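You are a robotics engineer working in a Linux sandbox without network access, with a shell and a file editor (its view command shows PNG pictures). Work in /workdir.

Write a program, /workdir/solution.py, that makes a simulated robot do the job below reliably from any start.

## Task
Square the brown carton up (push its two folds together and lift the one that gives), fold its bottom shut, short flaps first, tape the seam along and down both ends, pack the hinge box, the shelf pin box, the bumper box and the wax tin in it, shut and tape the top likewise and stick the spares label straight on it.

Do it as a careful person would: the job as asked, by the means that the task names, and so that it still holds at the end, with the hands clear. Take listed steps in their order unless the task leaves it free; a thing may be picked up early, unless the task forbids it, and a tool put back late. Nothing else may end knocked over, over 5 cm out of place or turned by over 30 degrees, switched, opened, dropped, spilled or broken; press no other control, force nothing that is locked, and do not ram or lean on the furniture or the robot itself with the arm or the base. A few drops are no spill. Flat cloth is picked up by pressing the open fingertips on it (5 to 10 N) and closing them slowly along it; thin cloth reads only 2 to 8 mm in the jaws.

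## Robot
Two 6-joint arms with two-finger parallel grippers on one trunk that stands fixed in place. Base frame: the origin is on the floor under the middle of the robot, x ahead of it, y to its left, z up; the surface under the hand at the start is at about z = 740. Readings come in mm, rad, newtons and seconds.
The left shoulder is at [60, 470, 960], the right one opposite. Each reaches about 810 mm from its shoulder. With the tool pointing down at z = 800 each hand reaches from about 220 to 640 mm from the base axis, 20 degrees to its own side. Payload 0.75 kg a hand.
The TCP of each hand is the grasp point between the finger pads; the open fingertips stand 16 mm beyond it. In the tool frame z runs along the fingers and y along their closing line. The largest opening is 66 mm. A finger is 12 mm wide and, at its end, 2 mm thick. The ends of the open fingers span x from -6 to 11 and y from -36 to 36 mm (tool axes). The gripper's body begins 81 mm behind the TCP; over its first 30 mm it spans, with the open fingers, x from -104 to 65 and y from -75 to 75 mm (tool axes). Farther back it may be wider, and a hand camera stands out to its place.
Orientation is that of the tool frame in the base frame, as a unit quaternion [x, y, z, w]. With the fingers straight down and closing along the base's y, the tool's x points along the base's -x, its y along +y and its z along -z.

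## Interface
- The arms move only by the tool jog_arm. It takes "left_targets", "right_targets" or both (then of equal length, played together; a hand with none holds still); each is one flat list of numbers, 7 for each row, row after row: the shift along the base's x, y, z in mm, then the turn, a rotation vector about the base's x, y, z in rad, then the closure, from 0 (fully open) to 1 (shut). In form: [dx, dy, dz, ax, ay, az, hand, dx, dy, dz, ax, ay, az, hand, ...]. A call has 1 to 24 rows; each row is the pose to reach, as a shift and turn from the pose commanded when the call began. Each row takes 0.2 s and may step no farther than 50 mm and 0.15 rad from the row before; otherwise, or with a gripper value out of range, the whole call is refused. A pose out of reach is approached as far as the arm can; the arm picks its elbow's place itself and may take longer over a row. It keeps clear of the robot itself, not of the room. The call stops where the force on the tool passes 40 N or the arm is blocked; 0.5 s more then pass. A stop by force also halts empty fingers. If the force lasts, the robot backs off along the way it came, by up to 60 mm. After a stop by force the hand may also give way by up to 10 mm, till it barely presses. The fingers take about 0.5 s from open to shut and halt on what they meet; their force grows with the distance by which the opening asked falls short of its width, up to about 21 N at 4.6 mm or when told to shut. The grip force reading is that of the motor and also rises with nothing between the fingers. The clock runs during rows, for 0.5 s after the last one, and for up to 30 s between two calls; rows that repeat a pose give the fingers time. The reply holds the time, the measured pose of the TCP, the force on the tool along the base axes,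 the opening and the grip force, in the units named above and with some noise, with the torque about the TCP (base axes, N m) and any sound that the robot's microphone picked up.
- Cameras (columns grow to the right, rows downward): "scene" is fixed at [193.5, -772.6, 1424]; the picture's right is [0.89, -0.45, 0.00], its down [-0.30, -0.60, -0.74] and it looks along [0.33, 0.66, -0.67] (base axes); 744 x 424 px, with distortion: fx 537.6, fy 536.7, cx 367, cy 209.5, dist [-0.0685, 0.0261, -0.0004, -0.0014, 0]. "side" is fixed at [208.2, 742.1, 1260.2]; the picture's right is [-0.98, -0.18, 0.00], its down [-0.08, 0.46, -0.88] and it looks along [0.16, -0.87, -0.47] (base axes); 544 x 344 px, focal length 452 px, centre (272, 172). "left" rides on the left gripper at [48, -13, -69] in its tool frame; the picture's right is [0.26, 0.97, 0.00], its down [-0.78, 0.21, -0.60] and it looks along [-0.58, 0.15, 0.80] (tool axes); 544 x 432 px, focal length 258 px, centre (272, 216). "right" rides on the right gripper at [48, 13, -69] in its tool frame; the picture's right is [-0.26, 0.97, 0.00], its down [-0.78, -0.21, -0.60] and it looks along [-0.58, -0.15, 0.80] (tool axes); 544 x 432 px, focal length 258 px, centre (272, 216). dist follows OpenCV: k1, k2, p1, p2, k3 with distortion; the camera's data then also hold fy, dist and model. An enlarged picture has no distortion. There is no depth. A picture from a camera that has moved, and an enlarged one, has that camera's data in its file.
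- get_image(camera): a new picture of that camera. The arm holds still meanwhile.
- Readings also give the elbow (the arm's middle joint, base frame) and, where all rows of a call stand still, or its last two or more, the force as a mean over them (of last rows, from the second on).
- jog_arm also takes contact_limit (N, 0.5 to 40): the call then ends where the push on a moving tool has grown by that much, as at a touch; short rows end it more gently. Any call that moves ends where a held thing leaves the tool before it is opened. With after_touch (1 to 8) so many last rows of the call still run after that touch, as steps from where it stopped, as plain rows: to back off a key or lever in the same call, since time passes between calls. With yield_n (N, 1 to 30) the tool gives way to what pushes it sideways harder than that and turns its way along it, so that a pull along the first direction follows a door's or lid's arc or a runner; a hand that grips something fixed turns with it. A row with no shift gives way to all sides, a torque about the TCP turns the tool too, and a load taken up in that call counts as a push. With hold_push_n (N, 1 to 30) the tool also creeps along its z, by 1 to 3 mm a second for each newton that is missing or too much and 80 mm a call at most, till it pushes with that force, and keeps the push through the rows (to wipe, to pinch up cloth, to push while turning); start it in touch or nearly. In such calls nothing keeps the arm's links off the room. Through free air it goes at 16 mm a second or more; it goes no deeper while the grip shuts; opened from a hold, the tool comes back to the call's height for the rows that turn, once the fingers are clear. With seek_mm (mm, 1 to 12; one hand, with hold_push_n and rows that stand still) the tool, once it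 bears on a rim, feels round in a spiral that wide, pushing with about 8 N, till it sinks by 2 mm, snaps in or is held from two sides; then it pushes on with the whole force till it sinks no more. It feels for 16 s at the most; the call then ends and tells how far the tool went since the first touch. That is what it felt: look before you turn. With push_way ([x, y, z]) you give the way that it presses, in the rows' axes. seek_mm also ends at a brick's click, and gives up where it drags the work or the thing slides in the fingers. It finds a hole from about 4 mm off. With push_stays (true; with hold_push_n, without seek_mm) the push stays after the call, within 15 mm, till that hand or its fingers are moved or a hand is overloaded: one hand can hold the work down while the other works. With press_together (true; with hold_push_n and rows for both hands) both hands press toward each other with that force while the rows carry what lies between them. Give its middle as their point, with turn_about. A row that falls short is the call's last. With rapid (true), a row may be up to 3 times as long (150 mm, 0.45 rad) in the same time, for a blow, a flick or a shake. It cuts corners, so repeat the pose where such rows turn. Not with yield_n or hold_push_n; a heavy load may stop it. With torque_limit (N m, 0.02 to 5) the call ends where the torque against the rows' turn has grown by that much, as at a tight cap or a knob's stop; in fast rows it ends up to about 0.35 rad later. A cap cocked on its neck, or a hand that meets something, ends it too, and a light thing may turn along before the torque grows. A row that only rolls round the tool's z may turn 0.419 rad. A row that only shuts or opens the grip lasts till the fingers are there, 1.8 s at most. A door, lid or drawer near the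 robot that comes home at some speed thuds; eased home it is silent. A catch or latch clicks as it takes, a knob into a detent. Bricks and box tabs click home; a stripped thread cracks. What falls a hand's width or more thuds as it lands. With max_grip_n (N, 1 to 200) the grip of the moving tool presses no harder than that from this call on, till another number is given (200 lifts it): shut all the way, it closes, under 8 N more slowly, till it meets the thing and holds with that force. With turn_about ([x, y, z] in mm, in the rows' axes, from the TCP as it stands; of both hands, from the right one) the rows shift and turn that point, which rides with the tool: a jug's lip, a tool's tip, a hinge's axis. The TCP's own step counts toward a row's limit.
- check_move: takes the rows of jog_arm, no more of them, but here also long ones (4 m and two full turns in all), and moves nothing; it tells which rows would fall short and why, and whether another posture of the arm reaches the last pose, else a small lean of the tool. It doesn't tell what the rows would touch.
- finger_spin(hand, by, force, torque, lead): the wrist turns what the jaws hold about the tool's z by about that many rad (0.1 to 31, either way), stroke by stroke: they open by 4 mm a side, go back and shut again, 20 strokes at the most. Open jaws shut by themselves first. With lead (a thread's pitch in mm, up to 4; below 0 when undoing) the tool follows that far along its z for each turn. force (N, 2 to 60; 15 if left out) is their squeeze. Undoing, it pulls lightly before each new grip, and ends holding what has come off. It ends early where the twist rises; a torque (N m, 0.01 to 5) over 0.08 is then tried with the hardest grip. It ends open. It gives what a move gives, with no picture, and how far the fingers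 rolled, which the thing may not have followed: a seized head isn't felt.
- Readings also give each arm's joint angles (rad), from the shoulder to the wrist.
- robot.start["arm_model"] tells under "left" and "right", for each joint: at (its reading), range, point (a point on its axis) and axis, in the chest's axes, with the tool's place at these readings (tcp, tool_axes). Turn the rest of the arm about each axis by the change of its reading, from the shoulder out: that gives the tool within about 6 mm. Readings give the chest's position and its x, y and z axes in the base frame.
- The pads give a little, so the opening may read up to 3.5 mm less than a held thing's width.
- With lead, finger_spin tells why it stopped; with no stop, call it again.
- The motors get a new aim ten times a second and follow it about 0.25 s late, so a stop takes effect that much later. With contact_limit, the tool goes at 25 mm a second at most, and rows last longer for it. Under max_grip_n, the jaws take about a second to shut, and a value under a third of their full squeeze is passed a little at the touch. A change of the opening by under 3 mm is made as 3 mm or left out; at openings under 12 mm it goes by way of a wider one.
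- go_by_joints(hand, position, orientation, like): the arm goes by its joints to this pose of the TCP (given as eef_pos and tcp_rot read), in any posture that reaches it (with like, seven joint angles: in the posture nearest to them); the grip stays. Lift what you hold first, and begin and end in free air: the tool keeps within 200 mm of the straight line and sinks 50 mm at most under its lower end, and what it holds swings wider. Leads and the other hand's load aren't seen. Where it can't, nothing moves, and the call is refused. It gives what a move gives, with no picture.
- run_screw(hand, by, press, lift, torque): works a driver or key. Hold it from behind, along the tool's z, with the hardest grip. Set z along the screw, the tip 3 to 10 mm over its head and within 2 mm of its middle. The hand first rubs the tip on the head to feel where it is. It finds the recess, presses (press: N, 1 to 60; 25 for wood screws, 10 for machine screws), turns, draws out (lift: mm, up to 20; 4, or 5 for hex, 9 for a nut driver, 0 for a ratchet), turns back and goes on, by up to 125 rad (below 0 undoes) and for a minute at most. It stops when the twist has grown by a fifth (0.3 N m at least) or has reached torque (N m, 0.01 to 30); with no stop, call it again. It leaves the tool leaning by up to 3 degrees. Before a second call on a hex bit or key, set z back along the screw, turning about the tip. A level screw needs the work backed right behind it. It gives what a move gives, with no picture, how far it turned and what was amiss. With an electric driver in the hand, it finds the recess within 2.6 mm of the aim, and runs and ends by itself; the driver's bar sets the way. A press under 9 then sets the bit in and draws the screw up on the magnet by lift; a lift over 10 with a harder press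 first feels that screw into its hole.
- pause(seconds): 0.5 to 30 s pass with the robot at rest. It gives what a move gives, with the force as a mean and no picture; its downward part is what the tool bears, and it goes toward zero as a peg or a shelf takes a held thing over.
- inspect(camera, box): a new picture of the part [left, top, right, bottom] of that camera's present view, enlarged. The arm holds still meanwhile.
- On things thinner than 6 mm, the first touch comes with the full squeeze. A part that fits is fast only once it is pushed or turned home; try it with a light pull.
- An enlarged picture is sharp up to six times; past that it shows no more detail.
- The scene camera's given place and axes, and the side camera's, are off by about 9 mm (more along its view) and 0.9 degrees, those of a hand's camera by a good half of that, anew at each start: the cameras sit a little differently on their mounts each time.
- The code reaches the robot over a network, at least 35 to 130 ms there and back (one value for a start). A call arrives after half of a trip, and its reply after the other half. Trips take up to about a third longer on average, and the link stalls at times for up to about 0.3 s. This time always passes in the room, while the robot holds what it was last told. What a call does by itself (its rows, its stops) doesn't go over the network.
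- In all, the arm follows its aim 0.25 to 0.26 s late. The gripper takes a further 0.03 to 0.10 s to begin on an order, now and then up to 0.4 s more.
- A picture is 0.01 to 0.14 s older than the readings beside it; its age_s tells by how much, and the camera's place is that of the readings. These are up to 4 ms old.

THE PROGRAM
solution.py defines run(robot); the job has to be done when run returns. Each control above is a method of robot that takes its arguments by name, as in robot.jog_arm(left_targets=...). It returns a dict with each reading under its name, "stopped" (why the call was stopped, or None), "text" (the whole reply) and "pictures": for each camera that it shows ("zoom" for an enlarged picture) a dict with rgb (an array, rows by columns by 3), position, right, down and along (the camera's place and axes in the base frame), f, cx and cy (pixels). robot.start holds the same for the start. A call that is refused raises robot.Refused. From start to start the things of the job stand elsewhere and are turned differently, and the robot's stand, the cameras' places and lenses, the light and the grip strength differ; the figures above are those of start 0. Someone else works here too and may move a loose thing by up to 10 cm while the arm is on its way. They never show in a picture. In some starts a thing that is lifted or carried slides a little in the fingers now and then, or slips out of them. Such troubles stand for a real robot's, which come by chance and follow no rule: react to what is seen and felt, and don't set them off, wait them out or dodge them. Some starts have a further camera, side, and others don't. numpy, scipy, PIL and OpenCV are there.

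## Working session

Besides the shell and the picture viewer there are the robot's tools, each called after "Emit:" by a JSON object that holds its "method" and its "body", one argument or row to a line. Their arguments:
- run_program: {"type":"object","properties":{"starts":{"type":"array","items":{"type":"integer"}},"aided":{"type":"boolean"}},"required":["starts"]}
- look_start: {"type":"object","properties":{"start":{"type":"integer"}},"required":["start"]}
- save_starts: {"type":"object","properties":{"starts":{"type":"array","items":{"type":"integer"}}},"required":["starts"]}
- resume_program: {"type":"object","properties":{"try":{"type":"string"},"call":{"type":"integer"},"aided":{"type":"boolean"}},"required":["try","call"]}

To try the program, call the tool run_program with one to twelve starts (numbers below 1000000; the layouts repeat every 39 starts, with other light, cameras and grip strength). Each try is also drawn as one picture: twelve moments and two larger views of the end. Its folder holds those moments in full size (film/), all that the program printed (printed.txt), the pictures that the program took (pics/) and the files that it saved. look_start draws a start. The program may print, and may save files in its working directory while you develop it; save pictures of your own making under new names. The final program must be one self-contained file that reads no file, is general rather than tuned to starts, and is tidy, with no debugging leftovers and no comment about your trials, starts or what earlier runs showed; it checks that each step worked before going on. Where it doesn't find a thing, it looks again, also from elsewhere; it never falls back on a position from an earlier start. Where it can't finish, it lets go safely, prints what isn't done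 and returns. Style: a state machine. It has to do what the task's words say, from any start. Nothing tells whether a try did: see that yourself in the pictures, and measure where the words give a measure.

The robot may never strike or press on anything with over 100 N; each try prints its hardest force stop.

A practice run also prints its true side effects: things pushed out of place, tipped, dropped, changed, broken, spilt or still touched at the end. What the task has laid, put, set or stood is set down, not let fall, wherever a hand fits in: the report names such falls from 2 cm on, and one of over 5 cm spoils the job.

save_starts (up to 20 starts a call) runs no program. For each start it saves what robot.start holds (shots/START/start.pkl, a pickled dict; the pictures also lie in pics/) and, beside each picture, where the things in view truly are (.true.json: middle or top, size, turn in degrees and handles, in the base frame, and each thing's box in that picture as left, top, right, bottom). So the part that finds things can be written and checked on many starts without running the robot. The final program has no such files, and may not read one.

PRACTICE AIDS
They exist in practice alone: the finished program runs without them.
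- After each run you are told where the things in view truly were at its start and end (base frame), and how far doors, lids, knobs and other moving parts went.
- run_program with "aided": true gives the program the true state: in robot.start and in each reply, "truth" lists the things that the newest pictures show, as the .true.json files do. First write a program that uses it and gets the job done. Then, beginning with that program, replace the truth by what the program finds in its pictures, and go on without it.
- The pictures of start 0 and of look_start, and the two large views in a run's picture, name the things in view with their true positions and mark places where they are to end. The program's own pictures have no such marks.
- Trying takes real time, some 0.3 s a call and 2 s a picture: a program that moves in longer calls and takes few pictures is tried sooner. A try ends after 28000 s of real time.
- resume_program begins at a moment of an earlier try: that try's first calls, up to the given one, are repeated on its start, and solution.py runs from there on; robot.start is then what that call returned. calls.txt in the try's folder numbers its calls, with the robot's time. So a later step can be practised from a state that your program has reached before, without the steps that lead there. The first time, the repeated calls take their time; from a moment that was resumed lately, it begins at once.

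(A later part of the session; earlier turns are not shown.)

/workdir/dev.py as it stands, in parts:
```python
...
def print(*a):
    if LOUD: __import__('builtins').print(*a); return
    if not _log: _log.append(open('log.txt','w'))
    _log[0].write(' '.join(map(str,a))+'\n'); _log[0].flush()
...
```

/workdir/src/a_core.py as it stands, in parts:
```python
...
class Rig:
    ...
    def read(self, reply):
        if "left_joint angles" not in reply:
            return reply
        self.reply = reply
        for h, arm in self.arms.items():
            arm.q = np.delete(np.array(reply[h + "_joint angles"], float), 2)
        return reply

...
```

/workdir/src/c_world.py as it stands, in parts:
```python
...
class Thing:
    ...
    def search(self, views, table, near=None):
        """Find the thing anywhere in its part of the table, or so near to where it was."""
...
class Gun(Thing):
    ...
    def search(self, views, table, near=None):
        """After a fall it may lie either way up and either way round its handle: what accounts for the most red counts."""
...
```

```bash
cd /workdir && sed -n '/def drag/,$p' src/f_erect.py
```

```text
    def drag(self):
        """Slide the flat carton under the fingertips to where it can be squared up. Towed by an end, it turns as well."""
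        flat, spread = self.flat, 15000.0  # the square of the radius at which the table's friction acts
        for _ in range(7):
            self.see_flat()
            centre, axes = flat.pose()
            (across, along, _), swing = (self.bench - flat.place) * (1, 1, 0) @ axes, np.radians(self.bench[2] - flat.place[2])
            if np.hypot(across, along) < 12 and abs(swing) < 0.11:
                break
            if abs(swing) > 0.11:
                across = np.copysign(max(abs(across), spread * abs(swing) / 140), across)
            lever = np.clip(-spread * swing * across / (across ** 2 + 400), -140, 140)

            def way(option):
                share, azimuth, tilt = option
                y = 10 + share * lever
                move = axes @ vec(across * (1 + (y - 10) ** 2 / spread), along, 0)
                touch = tip_at(centre + axes @ vec(0, y, np.interp(y, (35, 204), (13, 7))), axes @ rz(azimuth) @ lean(-EX, tilt), 3.5)
                there = shifted(touch, move + 8 * unit(move))
                return {RIGHT: [shifted(touch, 40 * EZ), touch, there, shifted(there, 40 * EZ)]}

            option, postures = self.choose(itertools.product((1, 0.6, 0.3, 0), (90, 45, 0, 135), (0, 8)), way, self.obstacles(flat), 0)
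            _, touch, there, _ = way(option)[RIGHT]
            self.travel(postures, 0)
            self.place({RIGHT: shifted(touch, 8 * EZ)})
            self.slide(RIGHT, touch, there, 8)
            flat.place = flat.place + axes @ vec(across, along, 0) + vec(0, 0, np.degrees(-option[0] * lever * across / spread))
        else:
            self.see_flat()
        return self.crack

    def plan_squaring(self, place, boxes, angle=2):
        """The mark of the best way to square the carton up at a place, that way, and the postures to begin in."""
        origin, axes = self.flat.pose(place)
        tube = Carton()
        for shift in (0, 30, 60, 90, 120):
            tube.place, tube.shear = vec(*(origin + axes @ vec(0, 146 - shift, 0))[:2], place[2]), 135
            if min(distances(box.points(30), boxes).min() for box in tube.boxes()) > 12:
                break
        best = -np.inf, None, None
        for x in (-10, -25, 8):
            lifts = []
            for flip in (1, -1):
                plan = Squaring(origin, axes, x, shift, flip, None)
                way = [plan.lifter(angle, 12, 50), plan.lifter(angle, 12, 4), *map(plan.lifter, np.linspace(angle + 8, 135, 6))]
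                lifts.append((*self.rate(RIGHT, way, boxes, 0), plan))
            lift_mark, lift, plan = max(lifts, key=lambda result: result[0])
            if lift_mark <= best[0]:
                continue
            for slant in ((0, 25), (20, 25), (35, 25), (0, 30), (20, 30), (35, 30), (20, 35), (35, 35)):
                plan = plan._replace(slant=slant)
                way = [plan.blocker(0, 8, 50), plan.blocker(0, 8), plan.blocker(82, risen=False), plan.blocker(90),
                       plan.blocker(90, 90, 90)]
                mark, block = self.rate(LEFT, way, boxes, 1)
                mark = min(lift_mark, mark - (slant[1] - 25) / 20)
                if mark > max(best[0], -0.6):
                    best = mark, plan, {LEFT: block[0], RIGHT: lift[0]}
                if best[0] > 0.8:
                    return best
        return best

    def reach_folds(self, angle):
        """Set the left fingertips on the table beside one fold, with the right hand over the other."""
        _, plan, postures = self.plan_squaring(self.flat.place if angle == 2 else self.bench,
                                               self.obstacles(self.flat, self.carton), angle)
        if not plan:
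            raise Failure("the hands cannot get at the carton's folds")
        self.arms[LEFT].grip, self.arms[RIGHT].grip = 1, 0
        self.travel(postures)
        self.place({LEFT: plan.blocker(0, 8, 6), RIGHT: plan.lifter(angle, 12, 9 if angle == 2 else 0)})
        self.move({LEFT: [plan.blocker(0, 8)]}, 4, {LEFT: [ZERO, -8 * EZ]})
        return plan

    def push_folds(self, plan, stages, up=0, depth=None):
        """Go through stages: angle, gap, push along the carton, and how hard the left and the right hand press down."""
        along = plan.axes[:, 1]
        self.move({LEFT: [plan.blocker(a, gap) for a, gap, *_ in stages[1:]],
                   RIGHT: [plan.lifter(a, gap, up, depth) for a, gap, *_ in stages[1:]]}, 7,
                  {LEFT: [-f * along - z * EZ for *_, f, z, _ in stages], RIGHT: [f * along - z * EZ for *_, f, _, z in stages]})

    def crack(self):
        """Push the folds together and lift the one that gives. Lying flat, it gives only to a push at mid thickness."""
        plan = self.reach_folds(2)
        self.move({RIGHT: [plan.lifter(2, 12, 0, 12)]}, 4, {RIGHT: [ZERO, -5 * EZ]})
        up = self.pose(RIGHT)[0][2] - self.arms[RIGHT].aim[0][2] + (1, 2.5, -0.5, 4, -2)[self.failures["crack"] % 5]
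        self.place({RIGHT: plan.lifter(2, 8, up, 3.5)}, 1, 3)
        give = max(abs(np.diff([arm.lead(arm.q, k * plan.axes[:, 1])[0] for k in (0, 1)])[0]) for arm in self.arms.values())
        push = min(16, 0.105 / give)
        stages = [(2, 8, 0, 8, 0), *((2, 0, f, 10, 0) for f in np.linspace(2, push, 5))]
        self.push_folds(plan, stages, up, 3.5)
        span = apart(*map(self.pose, HANDS))[0]
        stages = [stages[-1], *((a, 0, push, 10, 0) for a in (6, 10, 16)), (22, 0, 0.8 * push, 8, 0), (30, 0, 0.6 * push, 6, 0)]
        self.push_folds(plan, stages, up, 3.5)
        opened = 3 < span - apart(*map(self.pose, HANDS))[0] < 27
        stages = [stages[-1], *((a, 0, 7, 5, 0) for a in (40, 50, 60, 50, 40))] if opened else [(30, 0, 0, 3, 0)]
        self.push_folds(plan, [*stages, (30, 0, 3, 3, 0), *((a, 4, 0, 2, 0) for a in (22, 12, 5)[:1 if opened else 3])], up, 3.5)
        self.move({h: [shifted(self.pose(h), SIDE[h] * 20 * plan.axes[:, 1] + z * EZ) for z in (3, 60)] for h in HANDS})
        if not opened:
            raise Failure("the carton does not open")
        self.carton.place, self.carton.shear, self.flat.place = self.flat.place, 16, None
        return self.assess

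    def square(self):
        """Push on, and bend the walls so far past square that they spring back to square."""
        carton = self.carton
        self.bench = carton.flat_place()
        plan = self.reach_folds(carton.shear)
        stages = [(a, 0, 7, 5 * (a < 60), 0) for a in np.linspace(carton.shear, 82, 10)]
        self.push_folds(plan, [(carton.shear, 8, 0, 8, 0), *stages, (87, 0, 7, 0, 5), (92, 0, 6, 0, 10), (97, 0, 6, 0, 16)])
        self.move({LEFT: [plan.blocker(90, 25, 25), plan.blocker(90, 90, 90)]})
        self.withdraw(LEFT)
        self.move({RIGHT: [plan.lifter(a) for a in range(106, 135, 7)]}, 10, {RIGHT: 5 * plan.axes[:, 1] - 14 * EZ})
        self.wait(10)
        plan = plan._replace(origin=plan.origin - plan.shift * plan.axes[:, 1], shift=0)
        self.move({RIGHT: [plan.lifter(a, 0, 4) for a in range(127, 70, -7)]}, 12, free=False)
        self.move({RIGHT: [plan.lifter(72, 15, 20), plan.lifter(72, 20, 70)]})
        carton.place, carton.shear = vec(*plan.point(90, 75, 0)[:2], carton.place[2]), 86
        return self.assess

    def spin(self):
        """Give the standing carton a quarter turn: two fingertips push opposite walls."""
        carton = self.carton
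        across = carton.across
        start, end = carton.place + vec(0, 0, 90) * across, vec(*self.station, -90)
        half, lever = (124, 60) if across else (89, 90)
        height, shares = carton.pose()[0][2] + 30, np.linspace(0, 1, 10)

        def at(h, style, k, out=0, up=0):
            x, y, yaw = start + k * (end - start)
            point = vec(x, y, height + up) + SIDE[h] * rz(yaw) @ vec(-half - out - np.interp(yaw, (-45, 0), (0, 8)), lever, 0)
            return tip_at(point, lean(rz(style[0]) @ EY * SIDE[h], style[1]), -3)

        def way(h, style):
            return [at(h, style, 0, 20, 65), at(h, style, 0, 18), *(at(h, style, k) for k in shares),
                    at(h, style, 1, 20), at(h, style, 1, 20, 65)]

        ways, postures = {}, {}
        for h in HANDS:
            styles = itertools.product((2 - 6 * SIDE[h], -12 * SIDE[h], 8 * SIDE[h]), (50, 42, 58, 35))
            style, posture = self.choose(styles, lambda style: {h: way(h, style)}, self.obstacles(carton), 1)
            ways[h], postures[h] = way(h, style), posture[h]
        self.travel(postures, 1)
        self.place({h: ways[h][1] for h in HANDS}, 3)
        self.former, carton.place = copy.copy(carton), vec(*self.station, 0 if across else -90)
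        carton.credit = carton.credit[::-1] if across else carton.credit + self.tape
        pushes = [ZERO, *(rz(-90 * k) @ EX * (0.5 + 1.5 * carton.floored) for k in shares), ZERO]
        self.move({h: ways[h][2:-1] for h in HANDS}, 12, {h: SIDE[h] * np.array(pushes) for h in HANDS})
        self.move({h: ways[h][-1:] for h in HANDS})
        return self.assess

    def shift(self):
        """Clamp the standing carton by its ends and slide it to its station."""
        carton = self.carton
        start, goal, height = carton.place, vec(*self.station, 0), carton.pose()[0][2] + 32

        def at(h, slant, k, out=0, up=0):
            x, y, yaw = start + k * (goal - start)
            back = SIDE[h] * rz(yaw) @ EY
            return tip_at(vec(x, y, height + up) + (124 + out) * back, lean(back, slant), -6)

        def ways(slant):
            return {h: [at(h, slant, 0, 30, 70), at(h, slant, 0, 14), at(h, slant, 1), at(h, slant, 1, 30, 70)] for h in HANDS}

        slant, postures = self.choose((80, 76, 68, 58), ways, self.obstacles(carton), 0)
        clamp = 7 + 2 * carton.floored
        stages = [(0, 0, 0), (0, 0, 0), (0, 0, 3), (0, 0, clamp), (1, 0, clamp), (1, 0, clamp), (1, 0, 3), (1, 0, 0), (1, 4, 0), (1, 20, 0)]
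        drag = (0.5 + carton.floored) * unit((goal - start) * (1, 1, 0))
        self.travel(postures, 0)
        self.place({h: way[1] for h, way in ways(slant).items()})
        self.move({h: [at(h, slant, k, out) for k, out, _ in stages[1:]] for h in HANDS}, 8,
                  {h: [-SIDE[h] * f * EY + drag * k * (f > 0) for k, _, f in stages] for h in HANDS})
        carton.place = goal
        self.move({h: way[-1:] for h, way in ways(slant).items()})
        return self.assess

    def roll(self):
        """Clamp the carton by its ends and roll it away from the robot, so that its open end faces the robot."""
        carton = self.carton
        start, fixed = carton.place, self.obstacles(carton)

        def pose(goal, angle, lift=0):
            x, y, yaw = start + angle / 90 * (goal - start)
            t = np.radians(angle)
            return vec(x, y, TABLE + 89 * np.sin(t) + 136 * np.cos(t) + lift), rz(yaw) @ ry(angle)

        def at(h, option, angle, lift=0, out=0):
            slant, x, goal, twist = option
            back = SIDE[h] * EY
            return held(pose(goal, angle, lift), tip_at(x * EX + (124 + out) * back, ry(-twist) @ lean(back, slant), -6))

        def ways(option):
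            return {h: [shifted(at(h, option, 0, 0, 30), 60 * EZ), at(h, option, 0, 0, 14), *(at(h, option, a, 14) for a in (0, 30, 60, 90)),
                        at(h, option, 90, -2, 22), shifted(at(h, option, 90, 0, 40), 90 * EZ)] for h in HANDS}

        def room(goal):
            body = Box.spanning((-89, 89), (-124, 124), (-136, 53)).points(30)
            return min(distances(p + body @ R.T, fixed).min() for p, R in (pose(goal, a) for a in (30, 60, 90)))

        def ease(goal):
            rolled.place = goal
            return min(self.plan_standing(rolled, station, fixed)[0], 0.6)

        def squeeze(stages, step):
            self.move({h: [at(h, option, *stage[:3]) for stage in stages[1:]] for h in HANDS}, step,
                      {h: [-SIDE[h] * f * EY + 0.6 * (lift > 0) * EZ for _, lift, _, f in stages] for h in HANDS})
            return apart(*map(self.pose, HANDS))[0]

        rolled, station = Carton(), self.choose_station(-155)
        rolled.floored = True
        goals = corners((460, 435, 410), start[1] + vec(0, -25, 25, -50, 50, -75), (0,))
        goals = [(ease(goal), goal) for goal in goals if room(goal) > 10]
        goals = [goal for mark, goal in sorted(goals, key=lambda item: -item[0]) if mark > 0.3][:10]
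        option, postures = self.choose(itertools.product((79, 76), (-30, -50), goals, (45, 60, 30)), ways, fixed, 0)
        self.travel(postures, 0)
        self.place({h: way[1] for h, way in ways(option).items()})
        span = squeeze([(0, 0, 0, f) for f in (0, 0, 3, 6, 9)], 6)
        self.former, self.station, rolled.place = copy.copy(carton), station, option[2]
        vars(carton).update(vars(rolled))
        for angles in ((0, 0, 10, 20, 30), (30, 40, 50), (50, 60, 70), (70, 80, 90)):
            if squeeze([(a, 14, 0, 9) for a in angles], 15) < span - 16:
                self.move({h: [shifted(self.pose(h), 50 * SIDE[h] * EY + z * EZ) for z in (10, 50)] for h in HANDS}, 15, free=False)
                raise Failure("the carton has slipped from between the hands")
        squeeze([(90, 14, 0, 9), *((90, -2, out, f) for out, f in ((0, 9), (0, 6.5), (0, 4), (0, 2), (0, 0), (3, 0), (8, 0), (22, 0)))], 6)
        self.move({h: way[-1:] for h, way in ways(option).items()})
        return self.assess

    def plan_standing(self, carton, station, boxes):
        """The mark of the best way to pinch a lying carton's upper flap and swing it up, that way, and the posture to begin in."""
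        start, yaw, shear = carton.pose()[0], carton.place[2], np.radians(carton.shear)
        rise = 52.5 if carton.floored else 136
        best = -1, None, None
        for skew, y, flip in itertools.product((25, 40, 10, -5, 55, -20), (0, -25), (1, -1)):
            def at(angle, lift=0, depth=115):
                k, t = angle / 90, np.radians(angle)
                centre = vec(*(start[:2] + k * (station - start[:2])), TABLE + 89 * np.cos(t) + rise * np.sin(t) + lift)
                hold = vec(86.5 * np.sin(shear), y - 86.5 * np.cos(shear), depth), frame(rx(skew) @ -EZ, flip * EX)
                return held((centre, rz(yaw * (1 - k)) @ ry(angle - 90)), hold)

            way = [at(0, depth=170), at(0), *(at(a, 22) for a in range(10, 81, 10)), at(90, 14), at(90), at(90, depth=175)]
            mark, Q = self.rate(RIGHT, way, boxes, 0.3)
            if mark > best[0]:
                best = mark, way, Q[0]
            if mark > 0.6:
                break
        return best

    def stand(self):
        """Pinch the upper flap of the lying carton and swing it up, so that the carton stands on its other end."""
        carton, arm = self.carton, self.arms[RIGHT]
        mark, way, posture = self.plan_standing(carton, self.station, self.obstacles(carton))
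        if mark < -0.1:
            raise Failure("the hand cannot get at the carton's upper flap")
        before, grasp, *swing, down, off = way
        self.park(LEFT)
        self.travel({RIGHT: posture}, 0.3)
        self.place({RIGHT: before})
        self.place({RIGHT: grasp}, step=20)
        self.grip({RIGHT: 1})
        self.former, arm.load = copy.copy(carton), 1.2 * EZ
        carton.lying, carton.place = False, vec(*self.station, 0)
        self.move({RIGHT: [*swing, down]}, 15)
        arm.load = ZERO
        self.grip({RIGHT: 0.5})
        self.move({RIGHT: [off]})
        return self.assess
```

```bash
cd /workdir && sed -n '/^#131 /,/^#158 /p' runs/136_start232/trace.txt | cut -c1-250; ls runs/136_start232/film
```

```text
00_0s.png
01_26s.png
02_44s.png
03_71s.png
04_130s.png
05_157s.png
06_197s.png
07_237s.png
08_300s.png
09_376s.png
10_445s.png
11_548s.png
```

View /workdir/runs/136_start232/film.png

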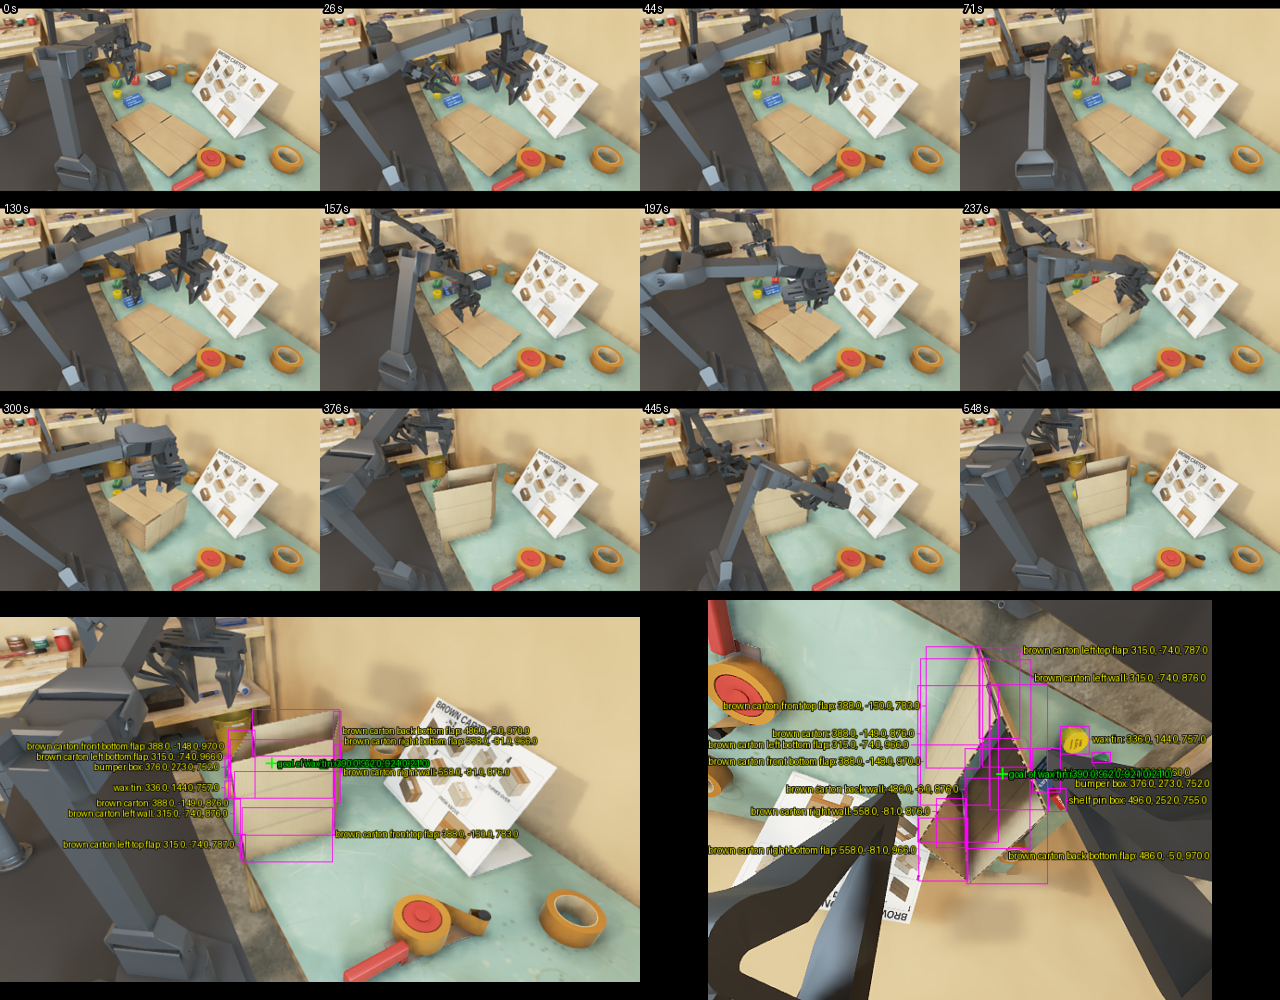

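```bash
cd /workdir && ls runs/136_start232/; grep -nE "^#1(4[0-9]|5[0-3]) " runs/136_start232/trace.txt | cut -c1-250; grep -h -A3 "fold_short" runs/1{16,17,19,23,25}_*/log.txt | grep seen | grep -v tf= | sed 's/.*sh /sh /' | head -70 | cut -c1-120
```

```text
calls.txt
ck_108.pkl
ck_111.pkl
ck_126.pkl
ck_131.pkl
ck_141.pkl
ck_144.pkl
ck_151.pkl
ck_157.pkl
ck_160.pkl
ck_166.pkl
ck_169.pkl
ck_172.pkl
ck_180.pkl
ck_185.pkl
ck_193.pkl
ck_198.pkl
ck_206.pkl
ck_211.pkl
ck_219.pkl
ck_221.pkl
ck_227.pkl
ck_230.pkl
ck_236.pkl
ck_239.pkl
ck_47.pkl
ck_65.pkl
ck_76.pkl
ck_91.pkl
ck_96.pkl
film
film.png
log.txt
pics
printed.txt
see_111.pkl
see_131.pkl
see_144.pkl
see_157.pkl
see_166.pkl
see_172.pkl
see_185.pkl
see_198.pkl
see_211.pkl
see_227.pkl
see_236.pkl
see_245.pkl
see_96.pkl
solution.py
trace.txt
108:#140 stand r[470,-184,994] F[0,1,0] o33 c[380, -158, 876] y-0.7 lw=84 hinge[431,151,760] y0 t0
109:#141 stand r[471,-184,1050] e[2,-1,-1] F[-9,-6,-4] o33 c[380, -158, 876] y-0.7 lw=84 hinge[431,151,760] y0 t0
110:#142 assess l[345,59,1136] e[-1,1,2] F[-6,7,-6] o66 r[347,-356,1133] e[1,3,-1] F[5,2,3] o66 c[380, -158, 876] y-0.7 lw=84 hinge[431,151,760] y0 t0
111:#145 fold_short l[375,25,1034] e[1,-2,-3] F[7,-6,0] o9 r[383,-339,1038] e[0,-4,0] F[1,0,2] o10 c[380, -158, 876] y-0.7 lw=84 hinge[431,151,760] y0 t0
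112:#146 fold_short l[374,2,981] e[-1,1,3] F[1,-1,3] o9 r[383,-308,979] e[-1,1,1] F[0,-1,2] o10 c[380, -158, 876] y-0.7 lw=84 hinge[431,151,760] y0 t0
113:#147 fold_short l[374,2,977] e[-1,1,-1] F[-4,4,2] o9 c[380, -158, 876] y-0.7 lw=84 hinge[431,151,760] y0 t0
114:#148 fold_short l[385,-60,897] e[8,3,0] F[-5,7,0] o9 r[386,-249,896] e[5,-3,-1] F[0,1,2] o10 c[386, -158, 876] y48.3 lw=41 hinge[431,151,760] y0 t0
115:#149 fold_short l[385,-59,896] F[-3,4,0] o9 r[386,-250,895] F[1,0,1] o10 c[386, -158, 876] y48.2 lw=41 hinge[431,151,760] y0 t0
116:#150 fold_short l[378,-72,962] e[1,-1,-6] F[8,-10,1] o9 r[381,-237,966] e[0,0,-3] F[4,2,0] o10 c[408, -162, 877] y83.9 lw=50 hinge[431,151,760] y0 t0
117:#151 fold_short l[377,-23,1034] e[0,-2,-4] F[7,-8,0] o9 r[382,-287,1036] e[1,0,-3] F[1,0,-4] o10 c[410, -168, 876] y81.7 lw=59 hinge[431,151,760] y0 t0
118:#152 assess l[344,54,1135] e[2,-1,1] F[1,1,-3] o66 r[342,-362,1134] e[-1,1,0] F[1,0,-3] o66 c[410, -168, 876] y81.7 lw=59 hinge[431,151,760] y0 t0
sh 90 [90. 90.] [0. 0.] [1.09] | true c[350, -142, 876] y0.7 lBf=94 lw=90 rBf=93
sh 92 [90. 90.] [1. 1.] [1.03] | true c[352, -150, 876] y1.7 lBf=94 lw=89 rBf=93
sh 88 [90. 90.] [2. 2.] [1.05] | true c[347, -150, 876] y-0.5 lBf=92 lw=89 rBf=92
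sh 89 [90. 90.] [0. 0.] [1.0] | true c[352, -151, 876] y-0.7 lBf=93 lw=90 rBf=93
sh 90 [90. 90.] [-1. -1.] [1.04] | true c[380, -139, 876] y-1.2 lBf=93 lw=89 rBf=92
sh 90 [90. 90.] [2. 2.] [1.05] | true c[352, -146, 876] y0.5 lBf=93 lw=89 rBf=93
sh 89 [90. 90.] [2. 2.] [1.0] | true c[352, -135, 876] y0.5 lBf=93 lw=89 rBf=94
sh 89 [90. 90.] [1. 1.] [1.07] | true c[384, -146, 876] y0.2 lBf=93 lw=88 rBf=93
sh 88 [90. 90.] [-2. -2.] [1.02] | true c[353, -148, 876] y-0.5 lBf=93 lw=88 rBf=93
sh 90 [90. 90.] [1. 1.] [0.99] | true c[352, -144, 876] y0.7 lBf=91 lw=89 rBf=93
sh 89 [90. 90.] [0. 0.] [1.03] | true c[344, -150, 876] y-0.5 lBf=94 lw=89 rBf=93
sh 86 [90. 90.] [0. 0.] [1.07] | true c[351, -148, 876] y0.0 lBf=92 lw=89 rBf=92
sh 89 [90. 90.] [0. 0.] [1.03] | true c[346, -146, 876] y0.0 lBf=92 lw=89 rBf=92
sh 89 [90. 90.] [0. 0.] [1.11] | true c[381, -148, 876] y0.5 lBf=92 lw=90 rBf=92
sh 89 [90. 90.] [0. 0.] [1.03] | true c[348, -147, 876] y1.2 lBf=93 lw=89 rBf=93
sh 89 [90. 90.] [0. 0.] [1.0] | true c[351, -146, 876] y1.9 lBf=91 lw=88 rBf=92
sh 89 [90. 90.] [-2. -2.] [1.01] | true c[352, -144, 876] y1.2 lBf=94 lw=88 rBf=93
sh 88 [90. 90.] [1. 1.] [1.02] | true c[345, -154, 876] y0.5 lBf=93 lw=89 rBf=93
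sh 89 [90. 90.] [-1. -1.] [1.04] | true c[380, -146, 876] y0.7 lBf=93 lw=90 rBf=92
sh 88 [90. 90.] [0. 0.] [1.03] | true c[347, -152, 876] y-0.5 lBf=91 lw=88 rBf=91
sh 88 [90. 90.] [1. 1.] [1.02] | true c[350, -150, 876] y0.5 lBf=90 lw=88 rBf=93
sh 89 [90. 90.] [1. 1.] [1.03] | true c[346, -148, 876] y0.2 lBf=93 lw=89 rBf=93
sh 92 [90. 90.] [1. 1.] [1.01] | true c[354, -142, 876] y-0.5 lBf=94 lw=90 rBf=93
sh 89 [90. 90.] [1. 1.] [1.06] | true c[358, -144, 876] y-0.2 lBf=93 lw=89 rBf=93
sh 87 [90. 90.] [-4. -4.] [1.13] | true c[376, -150, 876] y2.4 lBf=90 lw=88 rBf=93
sh 70 [90.  0.] [-18. -18.] [0.97] | true c[354, -118, 880] y65.8 tilt93 lw=61
sh 88 [90. 90.] [-0. -0.] [1.07] | true c[348, -150, 876] y3.5 lBf=93 lw=88 rBf=92
sh 88 [90. 90.] [-0. -0.] [1.03] | true c[378, -151, 876] y-0.2 lBf=94 lw=88 rBf=93
sh 90 [90. 90.] [0. 0.] [1.01] | true c[350, -144, 876] y0.0 lBf=90 lw=89 rBf=92
sh 88 [90. 90.] [0. 0.] [1.02] | true c[352, -142, 876] y0.7 lBf=93 lw=89 rBf=93
sh 87 [90. 90.] [-2. -2.] [1.08] | true c[376, -150, 876] y4.7 lBf=92 lw=88 rBf=93
sh 90 [90. 90.] [0. 0.] [1.02] | true c[351, -146, 876] y0.5 lBf=93 lw=89 rBf=93
sh 90 [90. 90.] [0. 0.] [1.01] | true c[354, -144, 876] y-0.2 lBf=92 lw=89 rBf=91
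sh 92 [90. 90.] [-1. -1.] [1.13] | true c[374, -134, 876] y1.2 lBf=93 lw=90 rBf=93
sh 88 [90. 90.] [2. 2.] [0.99] | true c[356, -142, 876] y-0.5 lBf=93 lw=89 rBf=93
sh 87 [90. 90.] [-2. -2.] [1.08] | true c[344, -147, 876] y2.6 lBf=90 lw=88 rBf=92
sh 90 [90. 90.] [2. 2.] [1.01] | true c[353, -142, 876] y0.5 lBf=93 lw=90 rBf=93
sh 88 [90. 90.] [0. 0.] [1.0] | true c[342, -147, 876] y-0.5 lBf=92 lw=89 rBf=93
sh 88 [90. 90.] [0. 0.] [1.03] | true c[380, -148, 876] y-0.9 lBf=94 lw=88 rBf=93
sh 89 [90. 90.] [1. 1.] [1.07] | true c[381, -142, 876] y0.5 lBf=93 lw=89 rBf=93
sh 88 [90. 90.] [0. 0.] [1.03] | true c[382, -145, 876] y-0.9 lBf=93 lw=88 rBf=93
sh 88 [90. 90.] [0. 0.] [1.02] | true c[378, -144, 876] y-0.2 lBf=92 lw=88 rBf=92
sh 89 [90. 90.] [-0. -0.] [1.03] | true c[378, -145, 876] y1.4 lBf=93 lw=88 rBf=93
sh 89 [90. 90.] [1. 1.] [1.0] | true c[354, -148, 876] y0.9 lBf=93 lw=88 rBf=93
sh 88 [90. 90.] [1. 1.] [1.02] | true c[354, -145, 876] y-0.2 lBf=92 lw=89 rBf=93
sh 89 [90. 90.] [0. 0.] [1.04] | true c[378, -146, 876] y1.4 lBf=94 lw=89 rBf=92
sh 91 [90. 90.] [0. 0.] [1.01] | true c[351, -148, 876] y0.5 lBf=93 lw=88 rBf=93
sh 89 [90. 90.] [0. 0.] 0 | true c[346, -149, 876] y0.7 lBf=93 lw=89 rBf=93
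sh 90 [90. 90.] [0. 0.] 0 | true c[379, -144, 876] y-0.5 lBf=93 lw=89 rBf=93
sh 90 [90. 90.] [2. 2.] 0 | true c[352, -144, 876] y0.0 lBf=93 lw=90 rBf=93
sh 89 [90. 90.] [-1. -1.] 0 | true c[351, -144, 876] y1.4 lBf=90 lw=88 rBf=93
sh 88 [90. 90.] [0. 0.] 0 | true c[380, -154, 876] y0.0 lBf=93 lw=88 rBf=92
```

```bash
cd /workdir && grep -E "^#(9[6-9]|1[0-3][0-9]) " runs/136_start232/trace.txt | cut -c1-175; grep -n pause runs/135_start232/calls.txt | head -4; python3 - <<'E'
import glob,re
for f in sorted(glob.glob('/workdir/runs/1[0-3]*_start*/log.txt')):
    L=open(f).read().split('\n'); last=None; st=None; sq=[]; out=None
    for i,l in enumerate(L):
        if l.startswith('=='):
            s=l.split()[-1]
            if s!='assess': st=s
            if s=='fold_short' and out is None: out=[last]
        m=re.search(r'seen .* sh (\d+).*?y(-?[\d.]+).*lw=(\d+)',l)
        if m:
            last=(int(m[1]),int(m[3]))
            if st=='square': sq.append(last)
            if out and len(out)==1: out.append((int(m[3]),float(m[2])))
    if out and len(out)>1 and (out[0] and out[0][1]<88 or len(sq)>1 or abs(out[1][1])>3): print(f.split('/')[3],sq,out)
E
```

```text
#97 square l[333,26,809] e[-1,0,4] F[0,-2,3] o0 r[465,-362,851] e[1,-3,1] F[-5,-2,1] o66 c[399, -194, 764] y16.9 lw=14 hinge[431,151,760] y0 t0
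#98 square l[333,26,761] e[-1,0,-1] F[0,1,2] o0 r[464,-357,801] e[0,2,1] F[1,0,2] o66 c[399, -194, 764] y16.9 lw=14 hinge[431,151,760] y0 t0
#99 square l[333,27,756] e[-1,0,0] F[-5,8,12] o0 c[399, -194, 764] y16.9 lw=14 hinge[431,151,760] y0 t0
#100 square l[336,20,756] e[-8,29,-18] F[-5,14,11] o0 r[438,-273,899] e[19,-65,-22] F[3,-4,0] o66 c[386, -152, 818] y16.7 lw=60 hinge[431,151,760] y0 t0
#101 square l[334,-13,771] e[-9,-4,-4] F[-7,12,2] o0 r[418,-210,918] e[-1,-2,-3] F[-1,-10,11] o66 c[376, -138, 826] y19.9 lBf=11 lw=102 hinge[431,151,760] y0 t0
#102 square l[318,80,864] e[1,3,-1] F[3,-5,-3] o0 c[372, -130, 824] y19.4 lw=108 hinge[431,151,760] y0 t0
#103 square l[318,80,864] e[0,0,0] F[2,-6,-4] o0 c[372, -130, 824] y19.4 lw=108 hinge[431,151,760] y0 t0
#104 square l[320,80,991] e[1,0,-3] F[0,1,-4] o0 c[372, -130, 824] y19.4 lw=108 hinge[431,151,760] y0 t0
#105 square r[387,-126,876] e[-8,4,2] F[-5,-9,16] o66 c[358, -83, 804] y19.6 lw=135 hinge[431,151,760] y0 t0
#106 square r[387,-124,876] F[-3,-7,15] o66 c[360, -82, 804] y19.6 lw=135 hinge[431,151,760] y0 t0
#107 square r[438,-274,919] e[0,0,-1] F[6,2,1] o66 c[385, -154, 828] y19.7 lw=80 hinge[431,151,760] y0 t0
#108 square r[442,-290,985] e[-1,0,-2] F[1,1,-4] o66 c[385, -154, 828] y19.6 lw=79 hinge[431,151,760] y0 t0
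#109 assess l[356,63,1090] e[-2,-3,3] F[-6,7,-5] o66 r[356,-350,1088] e[-2,2,1] F[4,1,2] o66 c[385, -154, 828] y19.6 lw=79 hinge[431,151,760] y0 t0
#112 square l[373,-101,1193] e[2,1,0] F[1,-1,3] o0 c[385, -154, 828] y19.6 lw=79 hinge[431,151,760] y0 t0
#113 square l[435,-59,1163] e[-4,-2,-4] F[-4,5,0] o0 c[385, -154, 828] y19.6 lw=79 hinge[431,151,760] y0 t0
#114 square l[324,-3,813] e[4,3,7] F[1,-1,2] o0 r[426,-285,971] e[2,-1,0] F[-5,-2,-1] o66 c[385, -154, 828] y19.6 lw=79 hinge[431,151,760] y0 t0
#115 square l[318,-6,760] e[-2,0,-2] F[0,3,2] o0 r[424,-284,922] e[0,0,1] F[0,-1,3] o66 c[385, -154, 828] y19.6 lw=79 hinge[431,151,760] y0 t0
#116 square l[318,-6,760] e[-2,0,-2] F[-1,4,-1] o0 c[385, -154, 828] y19.6 lw=79 hinge[431,151,760] y0 t0
#117 square l[321,-5,762] e[2,0,0] F[-2,2,-3] o0 c[385, -154, 828] y19.6 lw=79 hinge[431,151,760] y0 t0
#118 square l[324,-4,756] e[4,1,0] F[-4,9,12] o0 c[385, -154, 828] y19.6 lw=79 hinge[431,151,760] y0 t0
#119 square l[331,-44,779] e[0,-3,4] F[-5,13,6] o0 r[409,-242,918] e[0,-2,-2] F[-5,-12,11] o66 c[390, -162, 826] y19.4 lw=102 hinge[431,151,760] y0 t0
#120 square l[302,42,863] e[0,-4,-1] F[2,-6,-3] o0 c[386, -152, 824] y19.5 lw=109 hinge[431,151,760] y0 t0
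#121 square l[302,42,864] e[0,0,0] F[2,-6,-4] o0 c[386, -152, 824] y19.5 lw=109 hinge[431,151,760] y0 t0
#122 square l[303,45,992] e[1,3,-1] F[0,0,-4] o0 c[386, -152, 824] y19.4 lw=109 hinge[431,151,760] y0 t0
#123 square r[378,-158,877] e[-5,4,3] F[-4,-10,17] o66 c[374, -108, 804] y19.3 lw=135 hinge[431,151,760] y0 t0
#124 square r[378,-157,877] F[-3,-7,16] o66 c[374, -108, 804] y19.3 lw=135 hinge[431,151,760] y0 t0
#125 square r[431,-302,921] e[0,2,0] F[0,0,7] o66 c[397, -170, 828] y19.1 lw=85 hinge[431,151,760] y0 t0
#126 square r[437,-321,983] e[0,0,-4] F[0,0,-4] o66 c[397, -172, 828] y19.2 lw=84 hinge[431,151,760] y0 t0
#127 assess l[387,-29,1144] e[-2,0,1] F[-4,6,0] o66 c[397, -172, 828] y19.2 hinge[431,151,760] y0 t0
#128 assess l[329,-71,1183] e[2,0,-1] F[-3,7,-1] o66 c[397, -172, 828] y19.2 hinge[431,151,760] y0 t0
#129 assess l[346,34,1088] e[-1,1,1] F[-7,8,-5] o66 r[346,-382,1089] e[-1,2,2] F[4,2,1] o66 c[397, -172, 828] y19.2 lw=84 hinge[431,151,760] y0 t0
#132 stand l[385,473,1116] e[1,-1,1] F[6,0,3] o66 c[397, -172, 828] y19.2 hinge[431,151,760] y0 t0
#133 stand r[291,-320,992] e[43,-66,77] F[1,2,3] o46 c[397, -172, 828] y19.2 lw=84 hinge[431,151,760] y0 t0
#134 stand r[249,-254,915] e[0,-1,-1] F[1,-2,3] o46 c[397, -172, 828] y19.2 lw=84 hinge[431,151,760] y0 t0
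#135 stand r[249,-253,915] e[0,0,-1] F[2,1,-5] o46 c[397, -172, 828] y19.2 lw=84 hinge[431,151,760] y0 t0
#136 stand r[299,-236,916] e[-2,0,1] F[-1,-2,-3] o46 c[397, -172, 828] y19.2 lw=84 hinge[431,151,760] y0 t0
#137 stand r[300,-235,916] F[0,-2,0] o3 c[397, -172, 828] y19.2 lw=84 hinge[431,151,760] y0 t0
#138 stand r[469,-184,1008] e[0,-1,17] F[-8,-6,-4] o3 c[384, -158, 886] y-0.9 tilt86 lw=84 hinge[431,151,760] y0 t0
#139 stand r[469,-183,994] e[0,0,3] F[5,4,3] o3 c[380, -158, 876] y-0.5 lw=84 hinge[431,151,760] y0 t0
116:116 243.8 s pause
140:140 306.1 s pause
334:334 663.8 s pause
389:389 765.6 s pause
116_start42 [(89, 89)] [(87, 87), (89, 1.7)]
116_start52 [(86, 86)] [(86, 86), (88, -0.5)]
117_start53 [(26, 25), (29, 28), (93, 92)] [(89, 88), (88, 1.9)]
117_start54 [(88, 88)] [(88, 86), (88, 1.2)]
119_start63 [(87, 87)] [(87, 86), (88, 2.4)]
119_start64 [(82, 83), (78, 77), (84, 83)] [(83, 83), (61, 65.8)]
119_start67 [(88, 87)] [(86, 87), (89, 0.7)]
119_start68 [(83, 83), (78, 78), (85, 86)] [(86, 85), (88, 4.7)]
123_start101 [(87, 88)] [(87, 86), (88, 2.6)]
123_start82 [(86, 87)] [(87, 87), (88, 1.4)]
123_start99 [(88, 88)] [(88, 87), (88, 0.5)]
125_start210 [(85, 86)] [(86, 86), (88, 1.4)]
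125_start221 [(83, 83), (88, 88)] [(88, 88), (88, 0.0)]
136_start232 [(81, 79), (84, 84)] [(85, 84), (59, 81.7)]
```

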